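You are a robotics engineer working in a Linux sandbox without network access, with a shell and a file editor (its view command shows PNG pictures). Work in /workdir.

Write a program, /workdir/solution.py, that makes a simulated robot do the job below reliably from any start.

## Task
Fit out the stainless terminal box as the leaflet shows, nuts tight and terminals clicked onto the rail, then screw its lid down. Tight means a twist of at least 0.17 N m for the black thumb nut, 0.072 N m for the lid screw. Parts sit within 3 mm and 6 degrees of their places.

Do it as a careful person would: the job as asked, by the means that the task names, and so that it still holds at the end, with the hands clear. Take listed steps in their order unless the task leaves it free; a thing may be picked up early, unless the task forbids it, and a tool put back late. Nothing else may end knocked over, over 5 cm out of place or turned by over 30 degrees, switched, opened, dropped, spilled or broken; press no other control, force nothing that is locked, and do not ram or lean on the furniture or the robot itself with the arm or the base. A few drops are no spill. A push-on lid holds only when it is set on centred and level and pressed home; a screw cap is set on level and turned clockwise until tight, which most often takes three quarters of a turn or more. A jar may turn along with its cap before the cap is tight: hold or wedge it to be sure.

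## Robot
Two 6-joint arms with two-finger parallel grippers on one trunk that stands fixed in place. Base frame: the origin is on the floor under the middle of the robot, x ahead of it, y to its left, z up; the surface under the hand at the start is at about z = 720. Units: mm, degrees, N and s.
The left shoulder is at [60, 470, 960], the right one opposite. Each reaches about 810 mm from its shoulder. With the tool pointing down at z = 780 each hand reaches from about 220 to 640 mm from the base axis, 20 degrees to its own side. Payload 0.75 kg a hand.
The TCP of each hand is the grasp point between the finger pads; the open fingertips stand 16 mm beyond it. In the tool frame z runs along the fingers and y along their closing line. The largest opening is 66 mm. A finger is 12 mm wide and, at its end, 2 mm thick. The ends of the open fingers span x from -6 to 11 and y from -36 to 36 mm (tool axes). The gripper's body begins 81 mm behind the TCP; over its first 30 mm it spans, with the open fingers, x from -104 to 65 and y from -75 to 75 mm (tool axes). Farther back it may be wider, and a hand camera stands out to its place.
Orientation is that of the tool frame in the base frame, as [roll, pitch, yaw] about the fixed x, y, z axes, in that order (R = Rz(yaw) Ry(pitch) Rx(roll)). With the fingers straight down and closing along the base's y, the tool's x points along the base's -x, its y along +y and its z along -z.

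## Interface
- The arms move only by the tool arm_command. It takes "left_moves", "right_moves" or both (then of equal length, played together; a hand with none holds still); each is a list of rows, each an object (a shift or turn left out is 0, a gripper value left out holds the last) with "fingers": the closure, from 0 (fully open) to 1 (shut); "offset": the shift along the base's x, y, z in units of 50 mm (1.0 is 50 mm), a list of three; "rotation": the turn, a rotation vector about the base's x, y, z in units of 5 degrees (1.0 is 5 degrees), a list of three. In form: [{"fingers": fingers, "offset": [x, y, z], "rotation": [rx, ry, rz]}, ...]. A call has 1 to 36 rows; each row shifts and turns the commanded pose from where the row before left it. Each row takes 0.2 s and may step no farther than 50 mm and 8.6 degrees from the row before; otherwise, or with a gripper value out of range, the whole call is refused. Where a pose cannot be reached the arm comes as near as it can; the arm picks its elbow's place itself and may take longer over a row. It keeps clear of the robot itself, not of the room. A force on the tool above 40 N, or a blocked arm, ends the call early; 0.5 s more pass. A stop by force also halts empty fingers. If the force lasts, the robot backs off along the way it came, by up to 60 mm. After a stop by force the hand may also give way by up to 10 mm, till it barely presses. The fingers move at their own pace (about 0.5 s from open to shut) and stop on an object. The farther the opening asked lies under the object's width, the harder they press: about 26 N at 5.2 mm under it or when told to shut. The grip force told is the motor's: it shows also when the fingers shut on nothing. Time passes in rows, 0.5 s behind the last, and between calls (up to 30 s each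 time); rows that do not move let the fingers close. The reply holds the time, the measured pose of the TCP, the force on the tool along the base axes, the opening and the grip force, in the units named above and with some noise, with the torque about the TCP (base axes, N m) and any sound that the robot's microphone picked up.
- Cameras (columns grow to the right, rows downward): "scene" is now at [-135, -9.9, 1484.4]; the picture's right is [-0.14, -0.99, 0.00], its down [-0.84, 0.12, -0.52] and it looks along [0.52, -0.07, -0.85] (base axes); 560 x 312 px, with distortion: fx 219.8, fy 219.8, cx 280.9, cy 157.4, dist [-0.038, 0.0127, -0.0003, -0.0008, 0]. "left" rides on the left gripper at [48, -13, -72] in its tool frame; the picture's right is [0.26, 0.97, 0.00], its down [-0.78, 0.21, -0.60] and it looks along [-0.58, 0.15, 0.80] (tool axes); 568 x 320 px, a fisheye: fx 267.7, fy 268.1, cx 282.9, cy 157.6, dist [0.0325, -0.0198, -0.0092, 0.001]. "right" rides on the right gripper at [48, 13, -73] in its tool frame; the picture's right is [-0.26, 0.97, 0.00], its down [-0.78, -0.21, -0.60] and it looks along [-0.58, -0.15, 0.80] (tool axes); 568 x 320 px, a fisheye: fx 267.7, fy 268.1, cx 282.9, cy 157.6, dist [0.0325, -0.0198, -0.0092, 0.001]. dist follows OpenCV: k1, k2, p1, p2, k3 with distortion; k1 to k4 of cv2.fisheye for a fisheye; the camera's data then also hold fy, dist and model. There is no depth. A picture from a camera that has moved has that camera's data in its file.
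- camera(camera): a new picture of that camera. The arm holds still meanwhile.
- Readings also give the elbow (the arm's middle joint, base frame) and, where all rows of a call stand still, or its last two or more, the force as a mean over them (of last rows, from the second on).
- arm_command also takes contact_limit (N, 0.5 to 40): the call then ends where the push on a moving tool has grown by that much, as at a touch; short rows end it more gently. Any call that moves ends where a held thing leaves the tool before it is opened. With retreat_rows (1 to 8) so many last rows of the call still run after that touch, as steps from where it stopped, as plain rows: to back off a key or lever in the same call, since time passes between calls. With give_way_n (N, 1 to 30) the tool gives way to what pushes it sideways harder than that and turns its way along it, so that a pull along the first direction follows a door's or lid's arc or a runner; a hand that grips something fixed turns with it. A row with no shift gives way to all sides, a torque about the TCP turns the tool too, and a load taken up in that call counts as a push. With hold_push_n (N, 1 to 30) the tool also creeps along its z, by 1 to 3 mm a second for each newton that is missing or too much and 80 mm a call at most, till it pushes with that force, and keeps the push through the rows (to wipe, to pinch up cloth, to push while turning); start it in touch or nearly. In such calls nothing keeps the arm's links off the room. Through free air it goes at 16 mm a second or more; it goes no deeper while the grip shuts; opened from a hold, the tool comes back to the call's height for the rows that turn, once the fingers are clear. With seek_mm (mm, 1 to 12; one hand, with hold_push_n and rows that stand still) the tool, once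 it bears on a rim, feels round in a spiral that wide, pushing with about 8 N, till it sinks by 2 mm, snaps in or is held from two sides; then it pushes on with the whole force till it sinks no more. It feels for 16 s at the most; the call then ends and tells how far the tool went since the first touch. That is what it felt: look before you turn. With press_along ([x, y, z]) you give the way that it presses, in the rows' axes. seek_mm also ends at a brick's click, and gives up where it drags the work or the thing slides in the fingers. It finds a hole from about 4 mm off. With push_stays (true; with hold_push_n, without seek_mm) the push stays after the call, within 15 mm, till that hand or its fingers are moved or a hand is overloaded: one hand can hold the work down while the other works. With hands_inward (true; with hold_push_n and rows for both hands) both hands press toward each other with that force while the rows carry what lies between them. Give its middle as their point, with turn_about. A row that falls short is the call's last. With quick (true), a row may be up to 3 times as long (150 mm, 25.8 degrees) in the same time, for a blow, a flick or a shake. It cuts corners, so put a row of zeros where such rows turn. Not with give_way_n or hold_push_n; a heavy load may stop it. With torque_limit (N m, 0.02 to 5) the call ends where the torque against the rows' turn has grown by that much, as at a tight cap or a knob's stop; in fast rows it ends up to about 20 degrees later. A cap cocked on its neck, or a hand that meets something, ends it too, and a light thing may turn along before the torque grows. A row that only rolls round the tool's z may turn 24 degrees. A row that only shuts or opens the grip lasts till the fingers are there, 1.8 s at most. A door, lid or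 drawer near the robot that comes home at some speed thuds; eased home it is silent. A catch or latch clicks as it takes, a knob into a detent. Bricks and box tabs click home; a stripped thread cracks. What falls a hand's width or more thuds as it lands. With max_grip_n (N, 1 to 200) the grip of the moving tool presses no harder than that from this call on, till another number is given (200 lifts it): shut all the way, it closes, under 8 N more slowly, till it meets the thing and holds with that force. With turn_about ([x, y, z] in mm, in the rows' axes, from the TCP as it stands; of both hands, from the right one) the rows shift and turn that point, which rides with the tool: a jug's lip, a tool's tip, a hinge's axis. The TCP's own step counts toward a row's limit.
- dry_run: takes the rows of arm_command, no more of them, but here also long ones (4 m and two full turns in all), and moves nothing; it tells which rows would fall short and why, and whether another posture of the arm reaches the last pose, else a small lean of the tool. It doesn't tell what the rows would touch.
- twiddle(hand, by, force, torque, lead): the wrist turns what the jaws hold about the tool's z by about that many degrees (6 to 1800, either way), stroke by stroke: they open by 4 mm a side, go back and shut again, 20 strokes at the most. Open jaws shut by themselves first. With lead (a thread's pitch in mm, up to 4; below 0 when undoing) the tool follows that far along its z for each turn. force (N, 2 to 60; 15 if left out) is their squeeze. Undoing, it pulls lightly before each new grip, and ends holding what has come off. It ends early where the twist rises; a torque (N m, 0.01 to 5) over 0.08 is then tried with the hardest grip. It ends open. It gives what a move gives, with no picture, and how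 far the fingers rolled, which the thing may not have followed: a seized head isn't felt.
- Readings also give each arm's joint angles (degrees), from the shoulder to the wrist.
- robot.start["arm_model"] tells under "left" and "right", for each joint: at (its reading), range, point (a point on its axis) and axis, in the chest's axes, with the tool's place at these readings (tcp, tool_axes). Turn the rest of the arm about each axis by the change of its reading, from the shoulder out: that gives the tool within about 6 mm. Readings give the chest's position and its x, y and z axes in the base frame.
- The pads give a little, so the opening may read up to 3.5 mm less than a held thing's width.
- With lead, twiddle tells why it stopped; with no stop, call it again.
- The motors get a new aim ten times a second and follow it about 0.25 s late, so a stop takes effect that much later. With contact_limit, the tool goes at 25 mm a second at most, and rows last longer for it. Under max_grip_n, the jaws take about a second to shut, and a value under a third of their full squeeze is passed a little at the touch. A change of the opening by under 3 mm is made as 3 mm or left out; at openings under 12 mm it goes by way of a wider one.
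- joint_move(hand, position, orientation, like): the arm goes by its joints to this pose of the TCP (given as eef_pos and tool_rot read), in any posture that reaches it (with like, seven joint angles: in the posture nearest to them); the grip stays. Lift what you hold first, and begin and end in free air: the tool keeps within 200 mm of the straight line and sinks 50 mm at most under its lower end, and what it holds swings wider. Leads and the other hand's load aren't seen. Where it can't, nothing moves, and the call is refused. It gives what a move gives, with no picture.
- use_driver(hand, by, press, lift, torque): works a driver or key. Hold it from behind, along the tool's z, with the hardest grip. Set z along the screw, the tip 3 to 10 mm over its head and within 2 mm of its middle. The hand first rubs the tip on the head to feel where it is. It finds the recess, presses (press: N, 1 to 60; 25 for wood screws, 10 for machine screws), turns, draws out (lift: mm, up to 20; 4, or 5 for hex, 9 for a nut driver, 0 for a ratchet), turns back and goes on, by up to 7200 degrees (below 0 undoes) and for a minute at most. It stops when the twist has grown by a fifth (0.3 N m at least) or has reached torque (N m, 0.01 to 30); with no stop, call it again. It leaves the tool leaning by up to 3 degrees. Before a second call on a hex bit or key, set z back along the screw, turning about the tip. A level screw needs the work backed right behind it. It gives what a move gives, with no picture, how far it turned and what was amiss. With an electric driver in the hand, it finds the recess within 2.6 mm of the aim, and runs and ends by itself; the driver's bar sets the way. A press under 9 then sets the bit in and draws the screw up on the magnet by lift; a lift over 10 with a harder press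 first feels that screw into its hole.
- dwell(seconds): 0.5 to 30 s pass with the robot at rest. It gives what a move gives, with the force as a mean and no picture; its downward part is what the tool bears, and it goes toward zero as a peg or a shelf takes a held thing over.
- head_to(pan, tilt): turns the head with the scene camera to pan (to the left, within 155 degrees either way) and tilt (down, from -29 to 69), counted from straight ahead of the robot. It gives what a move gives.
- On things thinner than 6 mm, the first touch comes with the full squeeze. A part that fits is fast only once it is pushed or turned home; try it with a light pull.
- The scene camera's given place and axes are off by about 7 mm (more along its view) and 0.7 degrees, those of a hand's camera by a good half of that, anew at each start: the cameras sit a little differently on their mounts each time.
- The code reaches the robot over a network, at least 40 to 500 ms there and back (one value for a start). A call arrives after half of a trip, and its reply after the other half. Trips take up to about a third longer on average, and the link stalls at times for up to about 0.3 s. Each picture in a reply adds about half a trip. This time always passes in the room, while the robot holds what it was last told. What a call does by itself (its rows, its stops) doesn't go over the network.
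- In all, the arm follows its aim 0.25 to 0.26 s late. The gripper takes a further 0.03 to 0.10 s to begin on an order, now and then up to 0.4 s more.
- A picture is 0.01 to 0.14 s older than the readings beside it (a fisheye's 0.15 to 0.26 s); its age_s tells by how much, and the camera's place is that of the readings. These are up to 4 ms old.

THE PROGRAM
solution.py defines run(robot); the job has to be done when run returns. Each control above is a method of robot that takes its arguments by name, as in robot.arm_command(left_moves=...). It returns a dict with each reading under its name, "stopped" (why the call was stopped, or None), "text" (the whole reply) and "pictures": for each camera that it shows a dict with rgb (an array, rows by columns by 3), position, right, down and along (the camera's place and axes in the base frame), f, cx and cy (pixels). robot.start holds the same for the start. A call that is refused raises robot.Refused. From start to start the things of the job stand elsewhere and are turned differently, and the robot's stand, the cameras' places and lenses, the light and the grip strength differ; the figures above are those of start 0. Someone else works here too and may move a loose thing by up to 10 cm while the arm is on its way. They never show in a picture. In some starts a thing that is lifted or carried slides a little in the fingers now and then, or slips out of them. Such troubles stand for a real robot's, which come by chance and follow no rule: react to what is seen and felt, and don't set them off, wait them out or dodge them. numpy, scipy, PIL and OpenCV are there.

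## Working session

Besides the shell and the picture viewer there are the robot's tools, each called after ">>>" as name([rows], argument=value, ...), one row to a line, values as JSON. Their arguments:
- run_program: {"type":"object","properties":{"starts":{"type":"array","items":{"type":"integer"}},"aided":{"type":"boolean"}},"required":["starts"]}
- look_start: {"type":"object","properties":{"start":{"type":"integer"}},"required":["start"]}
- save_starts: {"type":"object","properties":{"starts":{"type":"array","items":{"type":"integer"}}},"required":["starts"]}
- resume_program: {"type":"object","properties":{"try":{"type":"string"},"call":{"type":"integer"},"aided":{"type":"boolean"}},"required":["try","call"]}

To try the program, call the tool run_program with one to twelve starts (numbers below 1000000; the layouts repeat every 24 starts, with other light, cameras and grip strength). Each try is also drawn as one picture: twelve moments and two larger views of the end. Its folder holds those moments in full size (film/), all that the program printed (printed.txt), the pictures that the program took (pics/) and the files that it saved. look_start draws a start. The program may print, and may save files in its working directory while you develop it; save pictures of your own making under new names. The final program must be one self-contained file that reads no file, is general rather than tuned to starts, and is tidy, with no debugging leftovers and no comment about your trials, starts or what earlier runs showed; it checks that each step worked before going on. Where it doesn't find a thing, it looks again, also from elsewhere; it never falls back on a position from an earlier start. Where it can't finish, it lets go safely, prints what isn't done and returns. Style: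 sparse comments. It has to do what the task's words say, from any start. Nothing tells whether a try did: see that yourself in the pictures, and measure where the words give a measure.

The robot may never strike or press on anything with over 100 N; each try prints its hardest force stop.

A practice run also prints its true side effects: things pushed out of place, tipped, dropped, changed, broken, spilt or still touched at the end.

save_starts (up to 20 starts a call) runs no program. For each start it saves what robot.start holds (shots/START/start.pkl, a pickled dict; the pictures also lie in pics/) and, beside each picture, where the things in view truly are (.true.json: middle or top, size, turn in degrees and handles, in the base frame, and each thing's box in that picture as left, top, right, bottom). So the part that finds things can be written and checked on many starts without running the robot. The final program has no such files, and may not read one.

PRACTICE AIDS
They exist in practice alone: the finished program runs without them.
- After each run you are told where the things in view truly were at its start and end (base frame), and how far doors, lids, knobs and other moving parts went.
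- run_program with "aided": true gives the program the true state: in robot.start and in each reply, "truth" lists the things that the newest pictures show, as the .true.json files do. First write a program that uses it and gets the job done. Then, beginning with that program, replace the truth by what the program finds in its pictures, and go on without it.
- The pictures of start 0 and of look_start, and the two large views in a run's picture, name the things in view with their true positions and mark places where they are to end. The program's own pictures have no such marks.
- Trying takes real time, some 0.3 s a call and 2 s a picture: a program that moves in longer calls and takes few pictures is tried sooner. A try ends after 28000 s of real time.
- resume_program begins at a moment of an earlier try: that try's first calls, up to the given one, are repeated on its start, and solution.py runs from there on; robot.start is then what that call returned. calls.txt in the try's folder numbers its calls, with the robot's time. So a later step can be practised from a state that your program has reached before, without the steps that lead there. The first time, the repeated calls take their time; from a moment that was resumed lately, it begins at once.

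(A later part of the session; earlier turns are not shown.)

```bash
cd /workdir && cat src/d_belief.py src/e_arm.py
```

```text
# ---------------------------------------------------------------- where things are, and how surely

def lever(r):
    """Carries a nudge over to a point that lies r farther on the same body."""
    A = np.eye(6)
    A[:3, 3:] = np.radians(np.cross(np.eye(3), r)).T
    return A


def both(R):
    return np.kron(np.eye(2), R)


def spread(*sigma):
    """Covariance of a nudge from (shift, turn) or from all six deviations."""
    return np.diag(np.repeat(sigma, 6 // len(sigma)).astype(float) ** 2)


class Belief:
    """A Kalman filter over the errors of all frames: arms, cameras and parts."""

    def __init__(self):
        self.P, self.frames = np.zeros((0, 0)), []

    def add(self, frame):
        self.frames.append(frame)
        self.P = np.pad(self.P, (0, 6))
        return slice(len(self.P) - 6, len(self.P))

    def observe(self, H, information, z):
        PH = self.P @ H.T
        gain = PH @ np.linalg.solve(np.eye(6) + information @ H @ PH, information)
        self.P -= gain @ PH.T
        self.P = (self.P + self.P.T) / 2
        step = gain @ z
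        for frame in self.frames:
            frame.correct(step[frame.slot])


class Frame:
    """A pose in its parent's frame; its error is a nudge in the parent's axes."""

    def __init__(self, belief, parent=None, local=np.eye(4), doubt=spread(0, 0)):
        self.belief, self.slot = belief, belief.add(self)
        self.reset(parent, local, doubt)

    def reset(self, parent, local, doubt):
        self.parent, self.local = parent, local
        P = self.belief.P
        P[self.slot] = P[:, self.slot] = 0
        P[self.slot, self.slot] = doubt

    def loosen(self, doubt):
        self.belief.P[self.slot, self.slot] += doubt

    def correct(self, step):
        self.local = nudge(self.local, step)

    def freedom(self):
        return np.eye(6)

    def pose(self):
        return self.local if self.parent is None else self.parent.pose() @ self.local

    def jacobian(self):
        if self.parent is None:
            return np.zeros((6, len(self.belief.P)))
        T = self.parent.pose()
        J = lever(T[:3, :3] @ self.local[:3, 3]) @ self.parent.jacobian()
        J[:, self.slot] += both(T[:3, :3]) @ self.freedom()
        return J

    def against(self, other):
        """Jacobian of this frame's nudge relative to another frame, in base axes."""
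        return self.jacobian() - lever(self.pose()[:3, 3] - other.pose()[:3, 3]) @ other.jacobian()

    def within(self, other):
        return inv(other.pose()) @ self.pose()

    def attach(self, parent, doubt):
        A = both(parent.pose()[:3, :3]).T @ self.against(parent)
        P = self.belief.P
        rows = A @ P
        self.parent, self.local = parent, self.within(parent)
        P[self.slot], P[:, self.slot] = rows, rows.T
        P[self.slot, self.slot] = rows @ A.T + doubt

    def pin(self, local, *sigma):
        """Takes in that the frame has this local pose, so exactly along each axis."""
        H = np.zeros((6, len(self.belief.P)))
        H[:, self.slot] = np.eye(6)
        self.belief.observe(H, np.linalg.inv(spread(*sigma)), gap(local, self.local))


class Thing(Frame):
    """A part; it has no parent while its place is unknown."""

    def __init__(self, belief, kind, colour):
        super().__init__(belief)
        self.kind, self.model, self.colour = kind, kind.model, colour
        self.fitted = False
        self.shades, self.votes, self.last_seen = [], 0.0, None

    def __str__(self):
        return f"{self.colour} terminal" if self.kind is TERMINAL else self.kind.name

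    def middle(self):
        return apply(self.pose(), self.model.middle)

    def forget(self):
        self.last_seen = self.middle()
        self.reset(None, np.eye(4), spread(0, 0))
        self.fitted, self.votes = False, 0.0


# ---------------------------------------------------------------- one arm

class Trouble(Exception):
    """A step did not go as it should."""


def finger_solids():
    tip = [(-1.2, 0, 15.3), (8.9, 0, 15.3), (8.9, 1, 15.3), (-1.2, 1, 15.3)]
    waist = [(-17.2, 4.3, -30), (17.7, 4.3, -30), (17.7, 22, -30), (-12, 22, -30)]
    root = [(-24.5, 7, -55), (-22, 30, -56), (21, 8, -75), (23, 29, -78), (-22, 9.5, -76), (-22, 30, -76)]
    knuckle = [(17.5 + 9 * np.cos(a), y, -48.7 + 9 * np.sin(a)) for a in np.radians([-60, -20, 20, 60, 100]) for y in (4.5, 30)]
    flank = 0.45 * np.array(tip[2]) + 0.55 * np.array(waist[2])
    return [(np.array(tip + waist + [flank]), [(0, 1), (0, 4), (2, 8)]), (np.array(waist + root + knuckle), [])]


@lru_cache(maxsize=8)
def finger_model(width):
    return Model([Solid((P + (0, width / 2, 0)) * (1, side, 1), edges) for P, edges in finger_solids() for side in SIGNS], step=1)


def camera_pose(picture):
    u, _, v = np.linalg.svd(np.c_[picture["right"], picture["down"], picture["along"]])
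    return pose(picture["position"], u @ v)


class Joints(Frame):
    """The chain of joints; its errors are the offsets of their readings."""

    def __init__(self, belief, base):
        super().__init__(belief, base, doubt=spread(1.5, 0.6, 0.6, 3, 2.5, 3))
        self.q, self.offset = np.zeros(6), np.zeros(6)

    def set(self, q):
        self.q, self.local = q, forward(q + self.offset)

    def correct(self, step):
        self.offset = self.offset + step
        self.set(self.q)

    def freedom(self):
        return joint_jacobian(self.q + self.offset)


class Arm:
    """Drives soft joints with friction: a joint stays put until its aim has left a band round it."""

    SAG = np.array([0, 0.135, 0.14, 0.7, 0.42, 0])
    BAND = np.array([0.2, 0.65, 0.42, 0.15, 0.14, 0.3])
    STIFFNESS = np.array([1.3, 3.6, 3.8, 1.0, 1.75, 0.18])
    JITTER = np.array([0.08, 0.2, 0.3, 0.12, 0.12, 0.2])
    SLACK = spread(0.3, 0.07)

    def __init__(self, robot, belief, world, side):
        self.robot, self.side = robot, side
        start, left = robot.start, side == "left"
        model = start["arm_model"][side]
        chest = np.array(start["chest position"])
        self.shoulder = chest + model["point"][1]
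        self.signs = np.array([-1, 1, 1, -1, 1, -1]) if left else np.ones(6)
        self.home = np.array([35 if left else -35, -25, 105, 0, 85, 0.0])
        picture = start["pictures"][side]
        self.nominal_mount = inv(pose(chest + model["tcp"], np.transpose(model["tool_axes"]))) @ camera_pose(picture)
        self.base = Frame(belief, world, pose(self.shoulder), spread(2.5, 0.35))
        self.joints = Joints(belief, self.base)
        self.tool = Frame(belief, self.joints, doubt=self.SLACK)
        self.camera = Frame(belief, self.tool, self.nominal_mount, spread(2.7, 0.45))
        self.held, self.grasp, self.load, self.holding_width, self.sightings = None, None, 0.0, 0.0, 0
        self.lag = np.c_[np.zeros(6), self.BAND]
        self.lag_doubt = np.array([np.diag([0.15, 0.3 * b]) ** 2 for b in self.BAND])
        self.read(start)
        self.aim = self.q + self.sag(self.q)
        self.opening, self.anchored, self.sounds = 66.0, False, ""

    @property
    def q(self):
        return self.joints.q

    def pose(self):
        return self.tool.pose()

    def poses(self, q):
        return self.base.pose() @ forward(q + self.joints.offset) @ self.tool.local

    def solve(self, T):
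        return backward(inv(self.base.pose()) @ T @ inv(self.tool.local)) - self.joints.offset

    def read(self, reply):
        side = self.side
        R = Rotation.from_euler("xyz", reply[side + "_tool_rot"], degrees=True).as_matrix()
        q = np.delete(reply[side + "_joint angles"], 2) * self.signs
        self.moved(refine(q, pose(reply[side + "_eef_pos"] - self.shoulder, R), (0.04, 0.03)))
        self.reply, self.width = reply, reply[side + "_gripper_width"]

    def moved(self, q):
        """The part of the tool's error that no offset explains changes with the posture."""
        keep = np.exp(-np.abs(q - self.q).max() / 40)
        P, slot = self.tool.belief.P, self.tool.slot
        P[slot] *= keep
        P[:, slot] *= keep
        self.tool.loosen((1 - keep ** 2) * self.SLACK)
        self.tool.local = nudge(np.eye(4), keep * gap(self.tool.local, np.eye(4)))
        self.joints.set(q)

    def picture(self):
        picture = self.robot.camera(camera=self.side)["pictures"][self.side]
        self.moved(refine(self.q, shift(*-self.shoulder) @ camera_pose(picture) @ inv(self.nominal_mount), (0.04, 0.01)))
        return picture

    def torques(self, q, force, point):
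        """Joint torques (N m) with which the tool puts out a force at a point of its own frame."""
        T, axes, points = chain(q)
        return np.cross(axes, apply(T, point) - points) @ force / 1000

    def sag(self, q):
        T, axes, points = chain(q)
        masses = [(1, 0.8, 0.3 * points[1] + 0.7 * points[2]), (2, 0.74, 0.45 * points[2] + 0.55 * points[3]),
                  (4, 0.3, apply(T, (0, 0, -150))), (5, 0.6, apply(T, (-24, 0, -100)))]
        weight = sum(m * np.cross(axes, c - points)[:, 2] * (np.arange(6) <= j) for j, m, c in masses) * 9.81e-3
        return self.SAG * weight + self.lag[:, 0] + self.torques(q, 9.81 * self.load * EZ, TIP) / self.STIFFNESS

    def rows(self, aims, openings):
        rows, last = [], self.aim
        for aim, opening in zip(aims, openings):
            for n in range(1, 60):
                T = forward(np.linspace(last, aim, n + 1))
                steps = np.array([gap(b, a) for a, b in zip(T, T[1:])])
                if (np.linalg.norm(steps.reshape(-1, 2, 3), axis=2) < (49, 8.4)).all():
                    break
            fingers = float(np.clip(1 - opening / 66, 0, 1))
            rows += [{"offset": (d[:3] / 50).tolist(), "rotation": (d[3:] / 5).tolist(), "fingers": fingers} for d in steps]
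            last = aim
        return rows

    def send(self, aims, openings, **options):
        aims = np.array(aims)
        if not np.isfinite(aims).all():
            raise Trouble("a pose is out of reach")
        aims[:, 2] = np.maximum(aims[:, 2], CRANK + 6)
        rows, self.opening, self.sounds = self.rows(aims, openings), openings[-1], ""
        for i in range(0, len(rows), 36):
            reply = self.robot.arm_command(**{self.side + "_moves": rows[i:i + 36]}, **options)
            self.read(reply)
            self.sounds += " ".join(line for line in reply["text"].lower().splitlines() if "heard" in line)
            if reply["stopped"] or "now the measured one" in reply["text"]:
                self.aim, self.anchored = self.q, False
                raise Trouble(reply["stopped"] or "the arm fell short")
        self.aim = aims[-1]

    def follow(self, path, rest=0, push=None, learn=False, jaws=None, **options):
        """Leads the joints along a path, putting out a push; jaws = (n, opening) works the fingers after n postures."""
        start = at = self.q
        aims, way = [self.aim], np.zeros(6)
        for q, force in zip(path, np.broadcast_to(0 if push is None else push, (len(path), 3))):
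            way = np.sign(q - at) * ((np.abs(q - at) > 0.06) | (way * (q - at) > 0))
            at = np.where(way, q, at)
            extra = self.torques(at, force, TIP) / self.STIFFNESS
            aims.append(at + self.sag(at) + extra + np.where(way, way, np.clip(extra / self.BAND, -1, 1)) * self.lag[:, 1])
        n, opening = jaws or (0, self.opening)
        aims = aims[1:n + 1] + aims[n if jaws else 1:] + aims[-1:] * rest
        self.send(aims, [self.opening] * n + [opening] * (len(aims) - n), **options)
        self.lag_doubt[:, 0, 0] += min(0.14, 0.015 + 0.003 * np.abs(self.q - start).max()) ** 2
        if learn:
            self.learn(way * (way * (self.q - start) > 0.04), way)

    def learn(self, went, way):
        """Sag and friction of each joint, from how far it came to rest behind its aim in free air."""
        behind = self.aim - self.q - self.sag(self.q)
        for j in range(6):
            h = np.array([1.0, way[j] or np.sign(behind[j])])
            miss = behind[j] - h[1] * self.lag[j, 1]
            if went[j] or miss * h[1] > 0:
                P = self.lag_doubt[j]
                gain = P @ h / (h @ P @ h + self.JITTER[j] ** 2)
                self.lag[j] += gain * np.clip(miss, -0.8, 0.8)
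                self.lag_doubt[j] = P - np.outer(gain, h @ P) + np.diag([0, 0.01 ** 2])
        self.lag[:, 1] = np.clip(self.lag[:, 1], 0.5 * self.BAND, 1.7 * self.BAND)

    def anchor(self):
        """In free air, makes the robot's commanded pose the one that is reckoned with here."""
        aim = self.q + self.sag(self.q)
        T = forward(aim)
        try:
            self.read(self.robot.joint_move(hand=self.side, position=(T[:3, 3] + self.shoulder).tolist(),
                                            orientation=Rotation.from_matrix(T[:3, :3]).as_euler("xyz", degrees=True).tolist()))
        except self.robot.Refused:
            return
        self.aim, self.anchored = aim, True

    def straight(self, T, step=14.0):
        """Joint path along a straight line, eased at both ends."""
        here = self.pose()
        d = gap(T, here)
        n = int(max(np.linalg.norm(d[:3]) / step, np.linalg.norm(d[3:]) / 6)) + 1
        n += n > 1
        return self.solve(np.array([nudge(here, d * f) for f in (1 - np.cos(np.arange(1, n + 1) * np.pi / n)) / 2]))

    def line(self, T, step=14.0, **options):
        self.follow(self.straight(T, step), **options)

    def miss(self, T, point, tolerance):
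        return gap(T @ pose(point), self.pose() @ pose(point)) / tolerance

    def toward(self, T, point, tolerance):
        """A posture at about T that leaves the coarser joints alone where it can."""
        miss, choices = self.miss(T, point, tolerance), []
        J = lever(self.pose()[:3, :3] @ point) @ both(self.base.pose()[:3, :3]) @ self.joints.freedom() / tolerance[:, None]
        for free in ([3, 4, 5], [0, 3, 4, 5], [1, 3, 4, 5], [0, 1, 3, 4, 5], [0, 2, 3, 4, 5], list(range(6))):
            A, step = J[:, free], np.zeros(6)
            step[free] = np.linalg.solve(A.T @ A + 0.05 * np.eye(len(free)), A.T @ miss)
            choices.append((np.sum((miss - J @ step) ** 2) + np.sum((0.6 * A * self.JITTER[free]) ** 2), step))
        return self.q + min(choices, key=lambda c: c[0])[1]

    def settle(self, T, across=0.8, height=1.5, angle=1.5, point=TIP, tries=4, learn=True, push=None):
        """Corrects the pose by the readings, and tells whether it is within the tolerances."""
        tolerance = np.array([across, across, height, *np.broadcast_to(angle, 3)])
        urge = np.zeros(6)
        for _ in range(tries):
            if np.abs(self.miss(T, point, tolerance)).max() < 1:
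                return True
            start = self.q
            step = self.toward(T, point, tolerance) - start
            urge *= urge * step > 0
            self.follow([start + step + urge], learn=learn, push=push)
            urge += 0.35 * self.BAND * np.sign(step) * (np.abs(step) > 0.06) * ((self.q - start) * step < 0.4 * step ** 2)
        return np.abs(self.miss(T, point, tolerance)).max() < 1

    def jaws(self, opening, **options):
        self.send([self.aim], [opening], **options)

    def twist(self):
        """The torque on the last joint, friction included."""
        return abs(np.dot(self.reply[self.side + "_torque"], self.pose()[:3, 2]))

    def heard(self, *sounds):
        return any(sound in self.sounds for sound in sounds)
```

```bash
cd /workdir && cat src/f_see.py src/g_scene.py
```

```text
# ---------------------------------------------------------------- pictures

CHROMA = {"plain": (0.39, 0.0), "green": (-0.35, -0.6), "blue": (-0.1, 0.53), "red": (1.4, -0.07), "orange": (1.03, -0.9)}


def smooth(image, sigma):
    return cv2.GaussianBlur(image.astype(np.float32), (0, 0), sigma)


def grow(mask, radius):
    return cv2.dilate(mask.astype(np.uint8), cv2.getStructuringElement(cv2.MORPH_ELLIPSE, (2 * radius + 1,) * 2)) > 0


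class View:
    """A picture with the frame of its camera; screens are the (model, frame) pairs of the robot in it."""

    def __init__(self, picture, eye, screens=()):
        self.rgb, self.eye, self.screens = np.asarray(picture["rgb"]), eye, list(screens)
        self.f = np.array([picture["f"], picture.get("fy", picture["f"])])
        self.c = np.array([picture["cx"], picture["cy"]])
        self.fisheye = picture.get("model") == "fisheye"
        k = np.asarray(picture.get("dist", np.zeros(5)), float)
        self.bend = np.r_[(k[:4] if self.fisheye else k[[0, 1, 4]])[::-1], 1]
        self.size = np.array(self.rgb.shape[1::-1])
        self.image = smooth(self.rgb, 0.6)
        self.noise = 1.5 * np.median(np.linalg.norm(np.diff(self.image[::4], axis=1), axis=2))

    def pixels(self, Q):
        """Where points of the camera's frame fall."""
        r = np.hypot(Q[..., 0], Q[..., 1]) + 1e-9
        t = np.minimum(np.arctan2(r, Q[..., 2]), 1.25 if self.fisheye else 1.05)
        t = t if self.fisheye else np.tan(t)
        return Q[..., :2] * (t * np.polyval(self.bend, t * t) / r)[..., None] * self.f + self.c

    def project(self, W):
        return self.pixels(apply(inv(self.eye.pose()), W))

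    def rays(self, U):
        x = (U - self.c) / self.f
        t = d = np.linalg.norm(x, axis=-1, keepdims=True) + 1e-9
        for _ in range(5):
            t = d / np.polyval(self.bend, t * t)
        t = t if self.fisheye else np.arctan(t)
        return np.concatenate([np.sin(t) * x / d, np.cos(t)], -1) @ self.eye.pose()[:3, :3].T

    def on_level(self, U, z):
        eye, rays = self.eye.pose()[:3, 3], self.rays(U)
        return eye + rays * (z - eye[2]) / np.minimum(rays[..., 2:], -0.05)

    def inside(self, U, margin=3):
        ok = ((U > margin) & (U < self.size - 1 - margin)).all(-1)
        return ok & (np.linalg.norm((U - self.c) / self.f, axis=-1) < 1.02) if self.fisheye else ok

    def distance(self, point):
        return np.linalg.norm(point - self.eye.pose()[:3, 3])

    def faces(self, thing):
        Q = apply(inv(self.eye.pose()), thing.middle())
        reach = thing.model.radius / np.linalg.norm(Q)
        return reach > 0.7 or (Q[2] > 0 and self.inside(self.pixels(Q), -1.2 * reach * self.f[0]) if reach < 0.2
                               else self.inside(self.project(apply(thing.pose(), thing.model.corners))).any())

    def silhouette(self, model, T, corner=(0, 0), size=None, zoom=1):
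        mask = np.zeros((self.size if size is None else size)[::-1] * zoom, np.uint8)
        M = inv(self.eye.pose()) @ T
        for solid in model.solids:
            Q = apply(M, solid.points)
            if model.radius > 40:
                Q = ((Q[:, None] + Q) / 2).reshape(-1, 3)
            Q = Q[Q[:, 2] > 0]
            if len(Q) > 2:
                U = (self.pixels(Q) - corner + 0.5) * zoom - 0.5
                cv2.fillConvexPoly(mask, cv2.convexHull(np.round(U * 16).astype(np.int32)), 255, cv2.LINE_8, 4)
        return cv2.resize(mask, None, fx=1 / zoom, fy=1 / zoom, interpolation=cv2.INTER_AREA).astype(np.float32) / 255

    @cached_property
    def grid(self):
        return np.stack(np.meshgrid(*map(np.arange, self.size)), -1).astype(np.float32)

    @cached_property
    def blind(self):
        return grow(sum((self.silhouette(m, f.pose()) for m, f in self.screens), ~self.inside(self.grid, 0)) > 0, 3)

    @cached_property
    def tones(self):
        """Log red/green, blue/green and brightness against the mat nearby, and the mat itself."""
        log = np.log(self.image + 4)
        tones = np.dstack([log[..., 0] - log[..., 1], log[..., 2] - log[..., 1], log[..., 1]])
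        mat = (np.abs(tones[..., 0] + 0.44) < 0.24) & (np.abs(tones[..., 1] - 0.03) < 0.24) & (self.image[..., 1] > 45)
        mat = ~grow(~mat, 2)
        usual = np.median(tones[mat], axis=0) if mat.sum() > 200 else np.array([-0.41, 0.01, 4.9])
        small = cv2.resize(np.dstack([(tones - usual) * mat[..., None], mat]).astype(np.float32), None, fx=0.25, fy=0.25, interpolation=cv2.INTER_AREA)
        near = cv2.resize(smooth(small, 7), tuple(self.size))
        return (tones - usual - near[..., :3] / (near[..., 3:] + 0.02)).astype(np.float32), mat

    def evidence(self, colour):
        """How much each pixel looks like a part of this colour, from 0 to 1."""
        u, v, light = np.moveaxis(self.tones[0], 2, 0)
        a, b = CHROMA.get(colour, CHROMA["plain"])
        share, off = (u * a + v * b) / (a * a + b * b), np.abs(u * b - v * a) / np.hypot(a, b)
        found = np.clip(2.5 * share - (0.45 if colour == "steel" else 0.75), 0, 1) * (share < 2) * np.clip(2 - off / (0.11 + 0.14 * np.hypot(a, b)), 0, 1)
        return np.maximum(found, (light < -1.2) & (colour not in CHROMA)).astype(np.float32)

    @cached_property
    def edge_maps(self):
        """For eight directions of the normal: how clearly an edge runs through each pixel."""
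        gx, gy = (cv2.Sobel(self.image, -1, *d) / 8 for d in ((1, 0), (0, 1)))
        xx, xy, yy = (gx * gx).sum(2), (gx * gy).sum(2), (gy * gy).sum(2)
        across = [np.sqrt(np.abs(xx * np.cos(a) ** 2 + xy * np.sin(2 * a) + yy * np.sin(a) ** 2)) for a in np.arange(8) * np.pi / 8]
        return np.array([np.maximum(across[i] - across[i - 4], 0) / (across[i] + 5 + self.noise) for i in range(8)], np.float32)

    def nearest_edges(self, U, normals, window):
        """Offset and strength of the likeliest edge along each normal."""
        s = np.arange(-np.ceil(window.max()) - 1, np.ceil(window.max()) + 1.1, 0.5)
        X = U[:, None] + s[:, None] * normals[:, None]
        along = normals[:, None, ::-1] * (1, -1)
        profile = sum(cv2.remap(self.image, (X + k * along).astype(np.float32), None, cv2.INTER_CUBIC, borderMode=cv2.BORDER_REPLICATE)
                      for k in (-0.8, 0, 0.8)) / 3
        slope = np.linalg.norm(profile[:, 2:] - profile[:, :-2], axis=2)
        left, mid, right, s = slope[:, :-2], slope[:, 1:-1], slope[:, 2:], s[2:-2]
        score = np.minimum(mid, 20 + 0.1 * mid) * (mid >= left) * (mid > right) * np.exp(-(s / window[:, None]) ** 2) * (np.abs(s) <= window[:, None])
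        at = np.arange(len(U)), score.argmax(1)
        fine = 0.25 * (left[at] - right[at]) / np.minimum(left[at] - 2 * mid[at] + right[at], -1e-6)
        return s[at[1]] + np.clip(fine, -0.3, 0.3), mid[at] * (score[at] > 0)


# ---------------------------------------------------------------- fitting a part's edges

def edge_points(view, model, T, screens, most=500):
    """Points of the model's edges that the camera sees, with their directions and outward senses."""
    eye = view.eye.pose()[:3, 3]
    I = inv(T)
    own = apply(I, eye)
    limb, axis = model.limbs(own)
    P, D = np.r_[model.P, limb], np.r_[model.T, axis]
    slack = np.r_[np.full(len(model.P), 0.25), np.full(len(limb), 3.0)]
    U, normals = view_normals(view, T, P, D)
    sight = P - own
    reach = np.linalg.norm(sight, axis=1)
    k = np.flatnonzero(view.inside(U) & (np.abs((sight * D).sum(1)) < 0.96 * reach))
    k = k[model.entry(own, sight[k]) > 1 - slack[k] / reach[k]]
    k = k[np.unique(np.c_[U[k] // 2, np.arctan2(*normals[k].T) % np.pi * 2 // 1], axis=0, return_index=True)[1]]
    k = k[::len(k) // (2 * most) + 1]
    sides = [view.rays(U[k] + s * normals[k]) for s in (0.5, -0.5, 2.5, -2.5)]
    clear = np.ones(len(k), bool)
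    for other, frame in screens:
        J = inv(frame.pose())
        for rays in sides[2:]:
            clear &= other.entry(apply(J, eye), rays @ J[:3, :3].T) > reach[k] - 1.5
    ahead, behind = (np.isfinite(model.entry(own, rays @ I[:3, :3].T)) for rays in sides[:2])
    outward = behind.astype(float) - ahead
    return P[k][clear], D[k][clear], outward[clear]


def view_normals(view, T, P, D):
    M = inv(view.eye.pose()) @ T
    U = view.pixels(apply(M, P))
    return U, unit(view.pixels(apply(M, P + 0.1 * D)) - U)[:, ::-1] * (-1, 1)


def pixel_jacobian(view, T, P):
    """Pixels per nudge of the part, for each point: n x 2 x 6."""
    W = apply(T, P)
    moved = view.project(W + 0.01 * np.eye(4, 3)[:, None])
    G = np.moveaxis(moved[:3] - moved[3], 0, 2) / 0.01
    return np.concatenate([G, np.radians(np.cross((W - T[:3, 3])[:, None], G))], 2)


def rough_fits(view, T, P, D, doubt, budget=12000, keep=3):
    """The nudges, out of a grid over the doubt, that best lay the points on edges."""
    P, D = P[::len(P) // 110 + 1], D[::len(P) // 110 + 1]
    root = np.linalg.cholesky(doubt + 1e-9 * np.eye(6))
    _, size, modes = np.linalg.svd(pixel_jacobian(view, T, P).reshape(-1, 6) @ root / np.sqrt(len(P)), full_matrices=False)
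    step = next(s for s in 1.5 * 1.15 ** np.arange(60) if np.prod(2 * (3.2 * size // s) + 1) < budget)
    counts = (3.2 * size // step).astype(int)
    grid = np.stack(np.meshgrid(*[np.arange(-n, n + 1) for n in counts], indexing="ij"), -1).reshape(-1, 6)
    weird = ((grid * step / size) ** 2).sum(1)
    grid, weird = grid[weird < 14], weird[weird < 14]
    nudges = (grid * step / size) @ modes @ root.T
    I = inv(view.eye.pose())
    R = I[:3, :3] @ Rotation.from_rotvec(nudges[:, 3:], degrees=True).as_matrix() @ T[:3, :3]
    U = view.pixels((P @ np.swapaxes(R, 1, 2) + apply(I, T[:3, 3] + nudges[:, :3])[:, None]).astype(np.float32))
    U = np.clip(U.round().astype(np.int32), 0, view.size - 1)
    normals = view_normals(view, T, P, D)[1]
    facing = np.round(np.arctan2(normals[:, 1], normals[:, 0]) * 8 / np.pi).astype(int) % 8
    maps = view.edge_maps
    if step > 2.2:
        maps = np.array([cv2.dilate(m, np.ones((2 * int(step / 2.2) + 1,) * 2, np.uint8)) for m in maps])
    score = maps[facing, U[..., 1], U[..., 0]].mean(1) - 0.004 * weird
    found = []
    for _ in range(keep):
        best = score.argmax()
        if np.isfinite(score[best]):
            found.append(nudges[best])
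            score[np.abs(grid - grid[best]).max(1) < 2] = -np.inf
    return found, step


class Fit:
    """A pose of a model laid on the edges of a picture, starting from T nudged by d."""

    def __init__(self, view, T, points, doubt, d=np.zeros(6), first=3.0):
        P, D, outward = points
        prior = np.zeros((7, 7))
        prior[:6, :6], prior[6, 6] = np.linalg.inv(doubt + 1e-6 * np.eye(6)), 1 / 0.2 ** 2
        x = np.r_[d, 0.0]
        for window in [w for w in (7.0, 4.5, 3.0, 2.0) if w < first * 1.3] + [1.5, 1.5]:
            now = nudge(T, x[:6])
            U, normals = view_normals(view, now, P, D)
            offset, strength = view.nearest_edges(U, normals, np.full(len(P), window))
            J = np.c_[np.einsum("ni,nij->nj", normals, pixel_jacobian(view, now, P)), outward]
            seen = offset + J[:, :6] @ x[:6]
            trust = np.clip((strength - 1 - view.noise) / 16, 0, 1)
            for _ in range(3):
                miss = seen - J @ x
                weight = trust / (1 + (miss / (0.25 * window)) ** 2) / (0.35 * window) ** 2
                information, pull = J.T @ (J * weight[:, None]), J.T @ (weight * seen)
                x = np.linalg.solve(information + prior, pull)
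        good = np.clip(3 * trust, 0, 1) * (np.abs(seen - J @ x) < 0.7)
        self.quality = np.average(good, weights=0.4 + np.abs(outward))
        self.d, self.pose, self.oddness = x[:6], nudge(T, x[:6]), x @ prior @ x
        share = information[:6, 6] / (information[6, 6] + prior[6, 6])
        self.information = information[:6, :6] - np.outer(share, information[6, :6]) + 1e-6 * np.eye(6)
        self.z = np.linalg.solve(self.information, pull[:6] - share * pull[6])


def track(view, frame, model, screens, least=0.5, search=True, budget=12000, keep=3):
    """Corrects the belief by the model's edges; None where too little of it is in sight."""
    T, H = frame.pose(), frame.against(view.eye)
    doubt = H @ frame.belief.P @ H.T
    points = edge_points(view, model, T, screens)
    if len(points[0]) < 16:
        return None
    J = pixel_jacobian(view, T, points[0])
    blur = np.sqrt(np.einsum("nij,jk,nik->", J, doubt, J) / len(J))
    if blur < 1.0 or not search:
        fits = [Fit(view, T, points, doubt, first=min(3.0, 1.2 + 2 * blur))]
    else:
        nudges, step = rough_fits(view, T, *points[:2], doubt, budget, keep)
        fits = []
        for d in nudges:
            points = edge_points(view, model, nudge(T, d), screens) if blur > 2.5 else points
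            if len(points[0]) >= 16:
                fits.append(Fit(view, T, points, doubt, d, step))
    fit = max(fits, key=lambda f: f.quality - 0.004 * f.oddness, default=None)
    if fit is None or fit.quality < least or fit.oddness > 30:
        return False
    sight = apply(T, model.middle) - view.eye.pose()[:3, 3]
    far = np.linalg.norm(sight)
    noise = spread(0.05 + 0.0007 * far, 0.05 + 0.06 * far / model.radius)
    noise[:3, :3] += 0.003 ** 2 * np.outer(sight, sight)
    frame.belief.observe(H, np.linalg.solve(np.eye(6) + fit.information @ noise, fit.information), fit.z)
    return True


# ---------------------------------------------------------------- finding a part by its colour and outline

class Patch:
    """The evidence for one colour round a place in a picture."""

    def __init__(self, view, evidence, hidden, centre, half):
        self.view, self.size, self.corner = view, np.array([2 * half + 1] * 2), np.round(centre).astype(int) - half
        move = np.array([[1, 0, -self.corner[0]], [0, 1, -self.corner[1]]], np.float32)
        self.open = cv2.warpAffine((~hidden).astype(np.float32), move, tuple(self.size))
        self.evidence = cv2.warpAffine(evidence, move, tuple(self.size)) * self.open

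    def match(self, model, T, slide=0):
        """How well the silhouette fits, at the best of small shifts, and that shift."""
        shape = self.view.silhouette(model, T, self.corner + slide, self.size - 2 * slide, 3 if self.size[0] < 90 else 1)
        area = shape.sum() + 1e-6
        rim = grow(shape > 0.3, int(2 + np.sqrt(area) / 9)) - shape
        if slide:
            hit, spill, seen = (cv2.matchTemplate(a, b, cv2.TM_CCORR) for a, b in ((self.evidence, shape), (self.evidence, rim), (self.open, shape)))
        else:
            hit, spill, seen = (np.atleast_2d((a * b).sum()) for a, b in ((self.evidence, shape), (self.evidence, rim), (self.open, shape)))
        score = hit / (np.maximum(seen, 0.75 * area) + np.maximum(spill, 0) + 0.1 * (area - seen))
        at = np.unravel_index(score.argmax(), score.shape)
        return score[at], np.array(at[::-1]) - slide


def recognise(view, kind, evidence, hidden, centre, area, level=TABLE):
    """Score and pose of the resting part that best explains the blob at a pixel."""
    model = kind.model
    span = model.radius * view.f[0] / view.distance(view.on_level(centre, level + model.middle[2])) * (1.15 if view.fisheye else 1.4)
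    slide = int(3 + 0.35 * span)
    patch = Patch(view, evidence, hidden, centre, int(1.15 * span) + slide + 3)
    tried = []
    for n, rest in enumerate(kind.rests):
        z = level + apply(rest, model.middle)[2]
        place = view.on_level(centre, z)
        upright = abs(rest[2, 2]) > 0.99
        yaws = np.arange(0, 360 / len(kind.twins) if upright else 360, 12)[:1 if upright and kind.twins is ANY_TURN else None]
        for yaw in yaws:
            T = shift(place[0], place[1], level) @ spin(z=yaw) @ rest
            if yaw == 0 and area < 0.3 * view.silhouette(model, T, patch.corner, patch.size).sum():
                break
            score, moved = patch.match(model, T, slide)
            tried.append((score - 0.04 * min(n, 1), shift(*view.on_level(centre + moved, z) - place) @ T))
            if yaw == 60 and max(t[0] for t in tried[-6:]) < 0.35 and kind.model.radius < 40:
                break
    best = (0.0, None)
    for score, T in sorted(tried, key=lambda t: -t[0])[:4]:
        points = edge_points(view, model, T, view.screens)
        if score > 0.45 and len(points[0]) >= 12:
            fit = Fit(view, T, points, spread(4, 4, 0.3, 0.3, 0.3, 8))
            better = patch.match(model, fit.pose)[0]
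            total = (0.75 * max(better, score - 0.03) + 0.25 * fit.quality) - 0.03 * (abs(abs(T[2, 2]) - abs(kind.rests[0][2, 2])) > 0.5)
            best = max(best, (total, fit.pose if better > score - 0.08 else T), key=lambda b: b[0])
    return best


def blobs(evidence, hidden, least):
    """Middle and area of each patch of evidence, the largest first."""
    mask = cv2.morphologyEx(((evidence > 0.5) & ~hidden).astype(np.uint8), cv2.MORPH_CLOSE, np.ones((3, 3), np.uint8))
    _, labels, stats, middles = cv2.connectedComponentsWithStats(mask)
    order = [i for i in np.argsort(-stats[:, 4]) if i and stats[i, 4] >= least]
    return [(middles[i], labels == i) for i in order[:25]]


# ---------------------------------------------------------------- the bench and all that is on it

class Bench:
    """What is known of the work: keeps the things' poses up with the pictures."""

    def __init__(self, robot):
        self.robot, self.belief = robot, Belief()
        self.world = Frame(self.belief)
        self.arms = [Arm(robot, self.belief, self.world, side) for side in ("right", "left")]

        def make(kind, colour, count=1):
            return [Thing(self.belief, kind, colour) for _ in range(count)]

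        (self.box,), (self.leaflet,) = make(BOX, "steel"), make(LEAFLET, "pale")
        (self.plate,), (self.rail,), (self.lid,) = make(PLATE, "orange"), make(RAIL, "steel"), make(LID, "steel")
        (self.strip,), (self.stand,) = make(STRIP, "pale"), make(STAND, "pale")
        self.terminals = [Thing(self.belief, TERMINAL, colour) for colour in ROW]
        self.nuts, self.entries, self.screws = make(NUT, "black", 2), make(ENTRY, "black", 2), make(SCREW, "steel", 6)
        self.fixtures = [self.box, self.leaflet, self.stand, self.strip]
        self.parts = [self.plate, self.lid, self.rail] + self.terminals + self.entries + self.nuts + self.screws
        self.things = self.fixtures + self.parts

    def known(self):
        return [t for t in self.things if t.parent is not None]

    def screens(self, view, thing):
        return view.screens + [(t.model, t) for t in self.known() if t is not thing and view.faces(t)]

    def look(self, arm, first=(), find=False, strict=False):
        """Takes a picture with a hand's camera; tells for each thing in sight whether it was where expected."""
        view = View(arm.picture(), arm.camera, [(finger_model(round(arm.width, 1)), arm.tool)])
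        view.q, view.arm = arm.q, arm
        return self.study(view, first, find, strict)

    def study(self, view, first=(), find=False, strict=False):
        self.view = view
        fingers, tool = view.screens[0]
        if view.arm.held is None and view.arm.width > 25:
            track(view, tool, fingers, [], 0.6)
        if strict:
            return {t: track(view, t, t.model, self.screens(view, t), 0.47, budget=60000, keep=8) for t in first}
        things = [t for t in self.known() if t is not self.leaflet and not (t.fitted and t.kind in (NUT, SCREW)) and view.faces(t)
                  and view.distance(t.middle()) < 420 + t.model.radius]
        seen = {}
        for thing in sorted(things, key=lambda t: (first.index(t) if t in first else len(first), view.distance(t.middle()) / t.model.radius))[:None if find else 8]:
            seen[thing] = self.follow(view, thing)
        if find:
            self.discover(view)
        return seen

    def follow(self, view, thing):
        loose = thing.parent is self.world and thing in self.parts
        screens = self.screens(view, thing)
        if loose:
            thing.loosen(spread(0.1, 0.1, 0, 0, 0, 3 / thing.model.radius))
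        elif thing in (self.strip, self.stand):
            thing.loosen(spread(0.7, 0.7, 0.2, 0, 0, 0.3))
        found = track(view, thing, thing.model, screens, 0.36 if thing.colour == "steel" or thing.colour == "black" and not loose else 0.55)
        if loose:
            score = self.likeness(view, thing)
            if score is not None and score < (0.45 if found else 0.6):
                thing.forget()
                return False
            if found:
                self.inspect(view, thing)
        return found

    def hidden(self, view, but=None):
        masks = [view.silhouette(t.model, t.pose()) for t in self.known() if t is not but and view.faces(t)]
        return view.blind | grow(sum(masks, np.zeros(view.blind.shape)) > 0, 2)

    def likeness(self, view, thing):
        """How well the thing's colour fills its silhouette; None where much of it is hidden."""
        shape = view.silhouette(thing.model, thing.pose()) > 0.5
        shown = shape & ~view.blind
        for other in self.known():
            if other is not thing and view.faces(other) and view.distance(other.middle()) < view.distance(thing.middle()) + other.model.radius:
                shown &= view.silhouette(other.model, other.pose()) == 0
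        if shown.sum() < max(25, 0.6 * shape.sum()) or not view.inside(view.project(thing.middle())):
            return None
        return view.evidence(thing.colour)[shown].mean() + (0.2 if thing.colour == "steel" else 0)

    def shade(self, view, model, T):
        shape = ~grow(view.silhouette(model, T) < 0.5, 1) & ~view.blind
        return np.percentile(view.tones[0][..., 2][shape], 65) if shape.any() else 0.0

    def inspect(self, view, thing):
        """Gathers what the outline does not tell: grey or white, and which end is which."""
        if thing.colour in ("grey", "white"):
            thing.shades.append(self.shade(view, thing.model, thing.pose()))
        if thing.kind.spot:
            point, channel = thing.kind.spot
            U = view.project(apply(thing.pose(), [point, apply(spin(z=180), point)]))
            if view.inside(U).all() and not view.blind[tuple(U.round().astype(int).T[::-1])].any():
                here, there = (cv2.getRectSubPix(view.tones[0][..., channel].copy(), (3, 3), tuple(u)).min() for u in U)
                thing.votes += (there - here) * 300 / view.distance(thing.middle())
                if thing.votes < 0:
                    thing.local, thing.votes = thing.local @ spin(z=180), -thing.votes

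    def on_mat(self, view):
        mask = np.zeros(view.blind.shape, np.uint8)
        if view.tones[1].any():
            cv2.fillConvexPoly(mask, cv2.convexHull(cv2.findNonZero(view.tones[1].astype(np.uint8))), 1)
        return mask > 0

    def discover(self, view, among=None, reach=520):
        """Looks for the things whose place is unknown."""
        hidden, mat = self.hidden(view), self.on_mat(view)
        for colour in ("orange", "green", "blue", "red", "steel"):
            evidence = {c: view.evidence(c) for c in ((colour, "black") if colour == "steel" else (colour,))}
            for _ in range(2):
                found = False
                for centre, blob in blobs(evidence[colour] * mat, hidden, 14):
                    missing = {(t.kind, t.colour): t for t in reversed(among or self.parts) if t.parent is None
                               and (t.colour == colour or colour == "steel" and t.colour in ("grey", "white", "black"))}
                    if missing and view.distance(view.on_level(centre, TABLE)) < reach and (blob & ~hidden).sum() > 0.6 * blob.sum():
                        thing = self.name_blob(view, missing, evidence, hidden, centre, blob)
                        if thing:
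                            found, hidden = True, self.hidden(view)
                if not found:
                    break

    def name_blob(self, view, missing, evidence, hidden, centre, blob):
        light = np.percentile(view.tones[0][..., 2][blob], 60)
        scale = view.f[0] / view.distance(view.on_level(centre, TABLE))
        best = (0.0, None, None)
        for kind in dict.fromkeys(k for k, _ in missing):
            size = blob.sum() / (kind.model.radius * scale) ** 2
            dark = kind in (NUT, ENTRY)
            if size < 0.12 or size > 7 or (dark and light > -0.4) or (kind is TERMINAL and light < -0.55 and "steel" in evidence):
                continue
            seeds = [centre]
            if size > 2.6 and kind.model.radius < 40 or not blob[tuple(centre.round().astype(int)[::-1])]:
                seeds.append(np.array(cv2.minMaxLoc(cv2.distanceTransform(blob.astype(np.uint8), cv2.DIST_L2, 3))[3], float))
            proof = evidence["black" if "black" in evidence and kind in (NUT, ENTRY, TERMINAL) else next(iter(evidence))]
            for seed in seeds:
                score, T = recognise(view, kind, proof, hidden, seed, blob.sum())
                best = max(best, (score + (0.07 if kind is SCREW else 0), T, kind), key=lambda b: b[0])
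        score, T, kind = best
        if score < 0.7:
            return None
        options = [t for (k, _), t in missing.items() if k is kind]
        white = kind is TERMINAL and self.shade(view, kind.model, T) > 0.5
        thing = max(options, key=lambda t: (t.colour == "white") == white)
        self.settle(view, thing, T)
        return thing

    def settle(self, view, thing, T):
        """Enters a thing that rests on the table about at T."""
        thing.reset(view.eye, inv(view.eye.pose()) @ T, spread(0, 0))
        thing.attach(self.world, spread(3, 3, 20, 5, 5, 5))
        thing.pin(thing.local, 1e3, 1e3, 0.15, 0.2, 0.2, 1e3)
        thing.shades = []
        if track(view, thing, thing.model, self.screens(view, thing), 0.4, search=False):
            self.inspect(view, thing)

    def overview(self, picture, widen=1.0):
        """Finds the large things in a picture from the head: the box, its neighbours, then the loose ones."""
        view = View(picture, Frame(self.belief, self.world, camera_pose(picture), spread(5, 0.6)))
        blank = View({**picture, "rgb": cv2.morphologyEx(view.rgb, cv2.MORPH_CLOSE, np.ones((13, 13), np.uint8))}, view.eye)
        areas = [(self.box, (480, 0), -90, (55, 60, 3)), (self.leaflet, (220, 0), 0, (28, 45, 6)),
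                 (self.strip, (80, -265), -90, (10, 10, 2)), (self.stand, (0, -385), 0, (10, 10, 2))]
        for thing, place, yaw, size in areas:
            if thing.parent is None and (thing is self.box or self.box.parent):
                x, y = np.add(place, 0 if thing is self.box else self.box.pose()[:2, 3])
                a, b, c = np.multiply(size, widen)
                thing.reset(self.world, shift(x, y, TABLE) @ spin(z=yaw), spread(a, b, 0.1, 0.05, 0.05, c))
                if not track(blank if thing is self.leaflet else view, thing, thing.model, self.screens(view, thing), 0.35, budget=40000):
                    thing.forget()
                elif thing in (self.strip, self.stand):
                    thing.loosen(spread(6, 6, 0, 0, 0, 2))
        self.discover(view, self.parts[:3], 2000)
        return view
```

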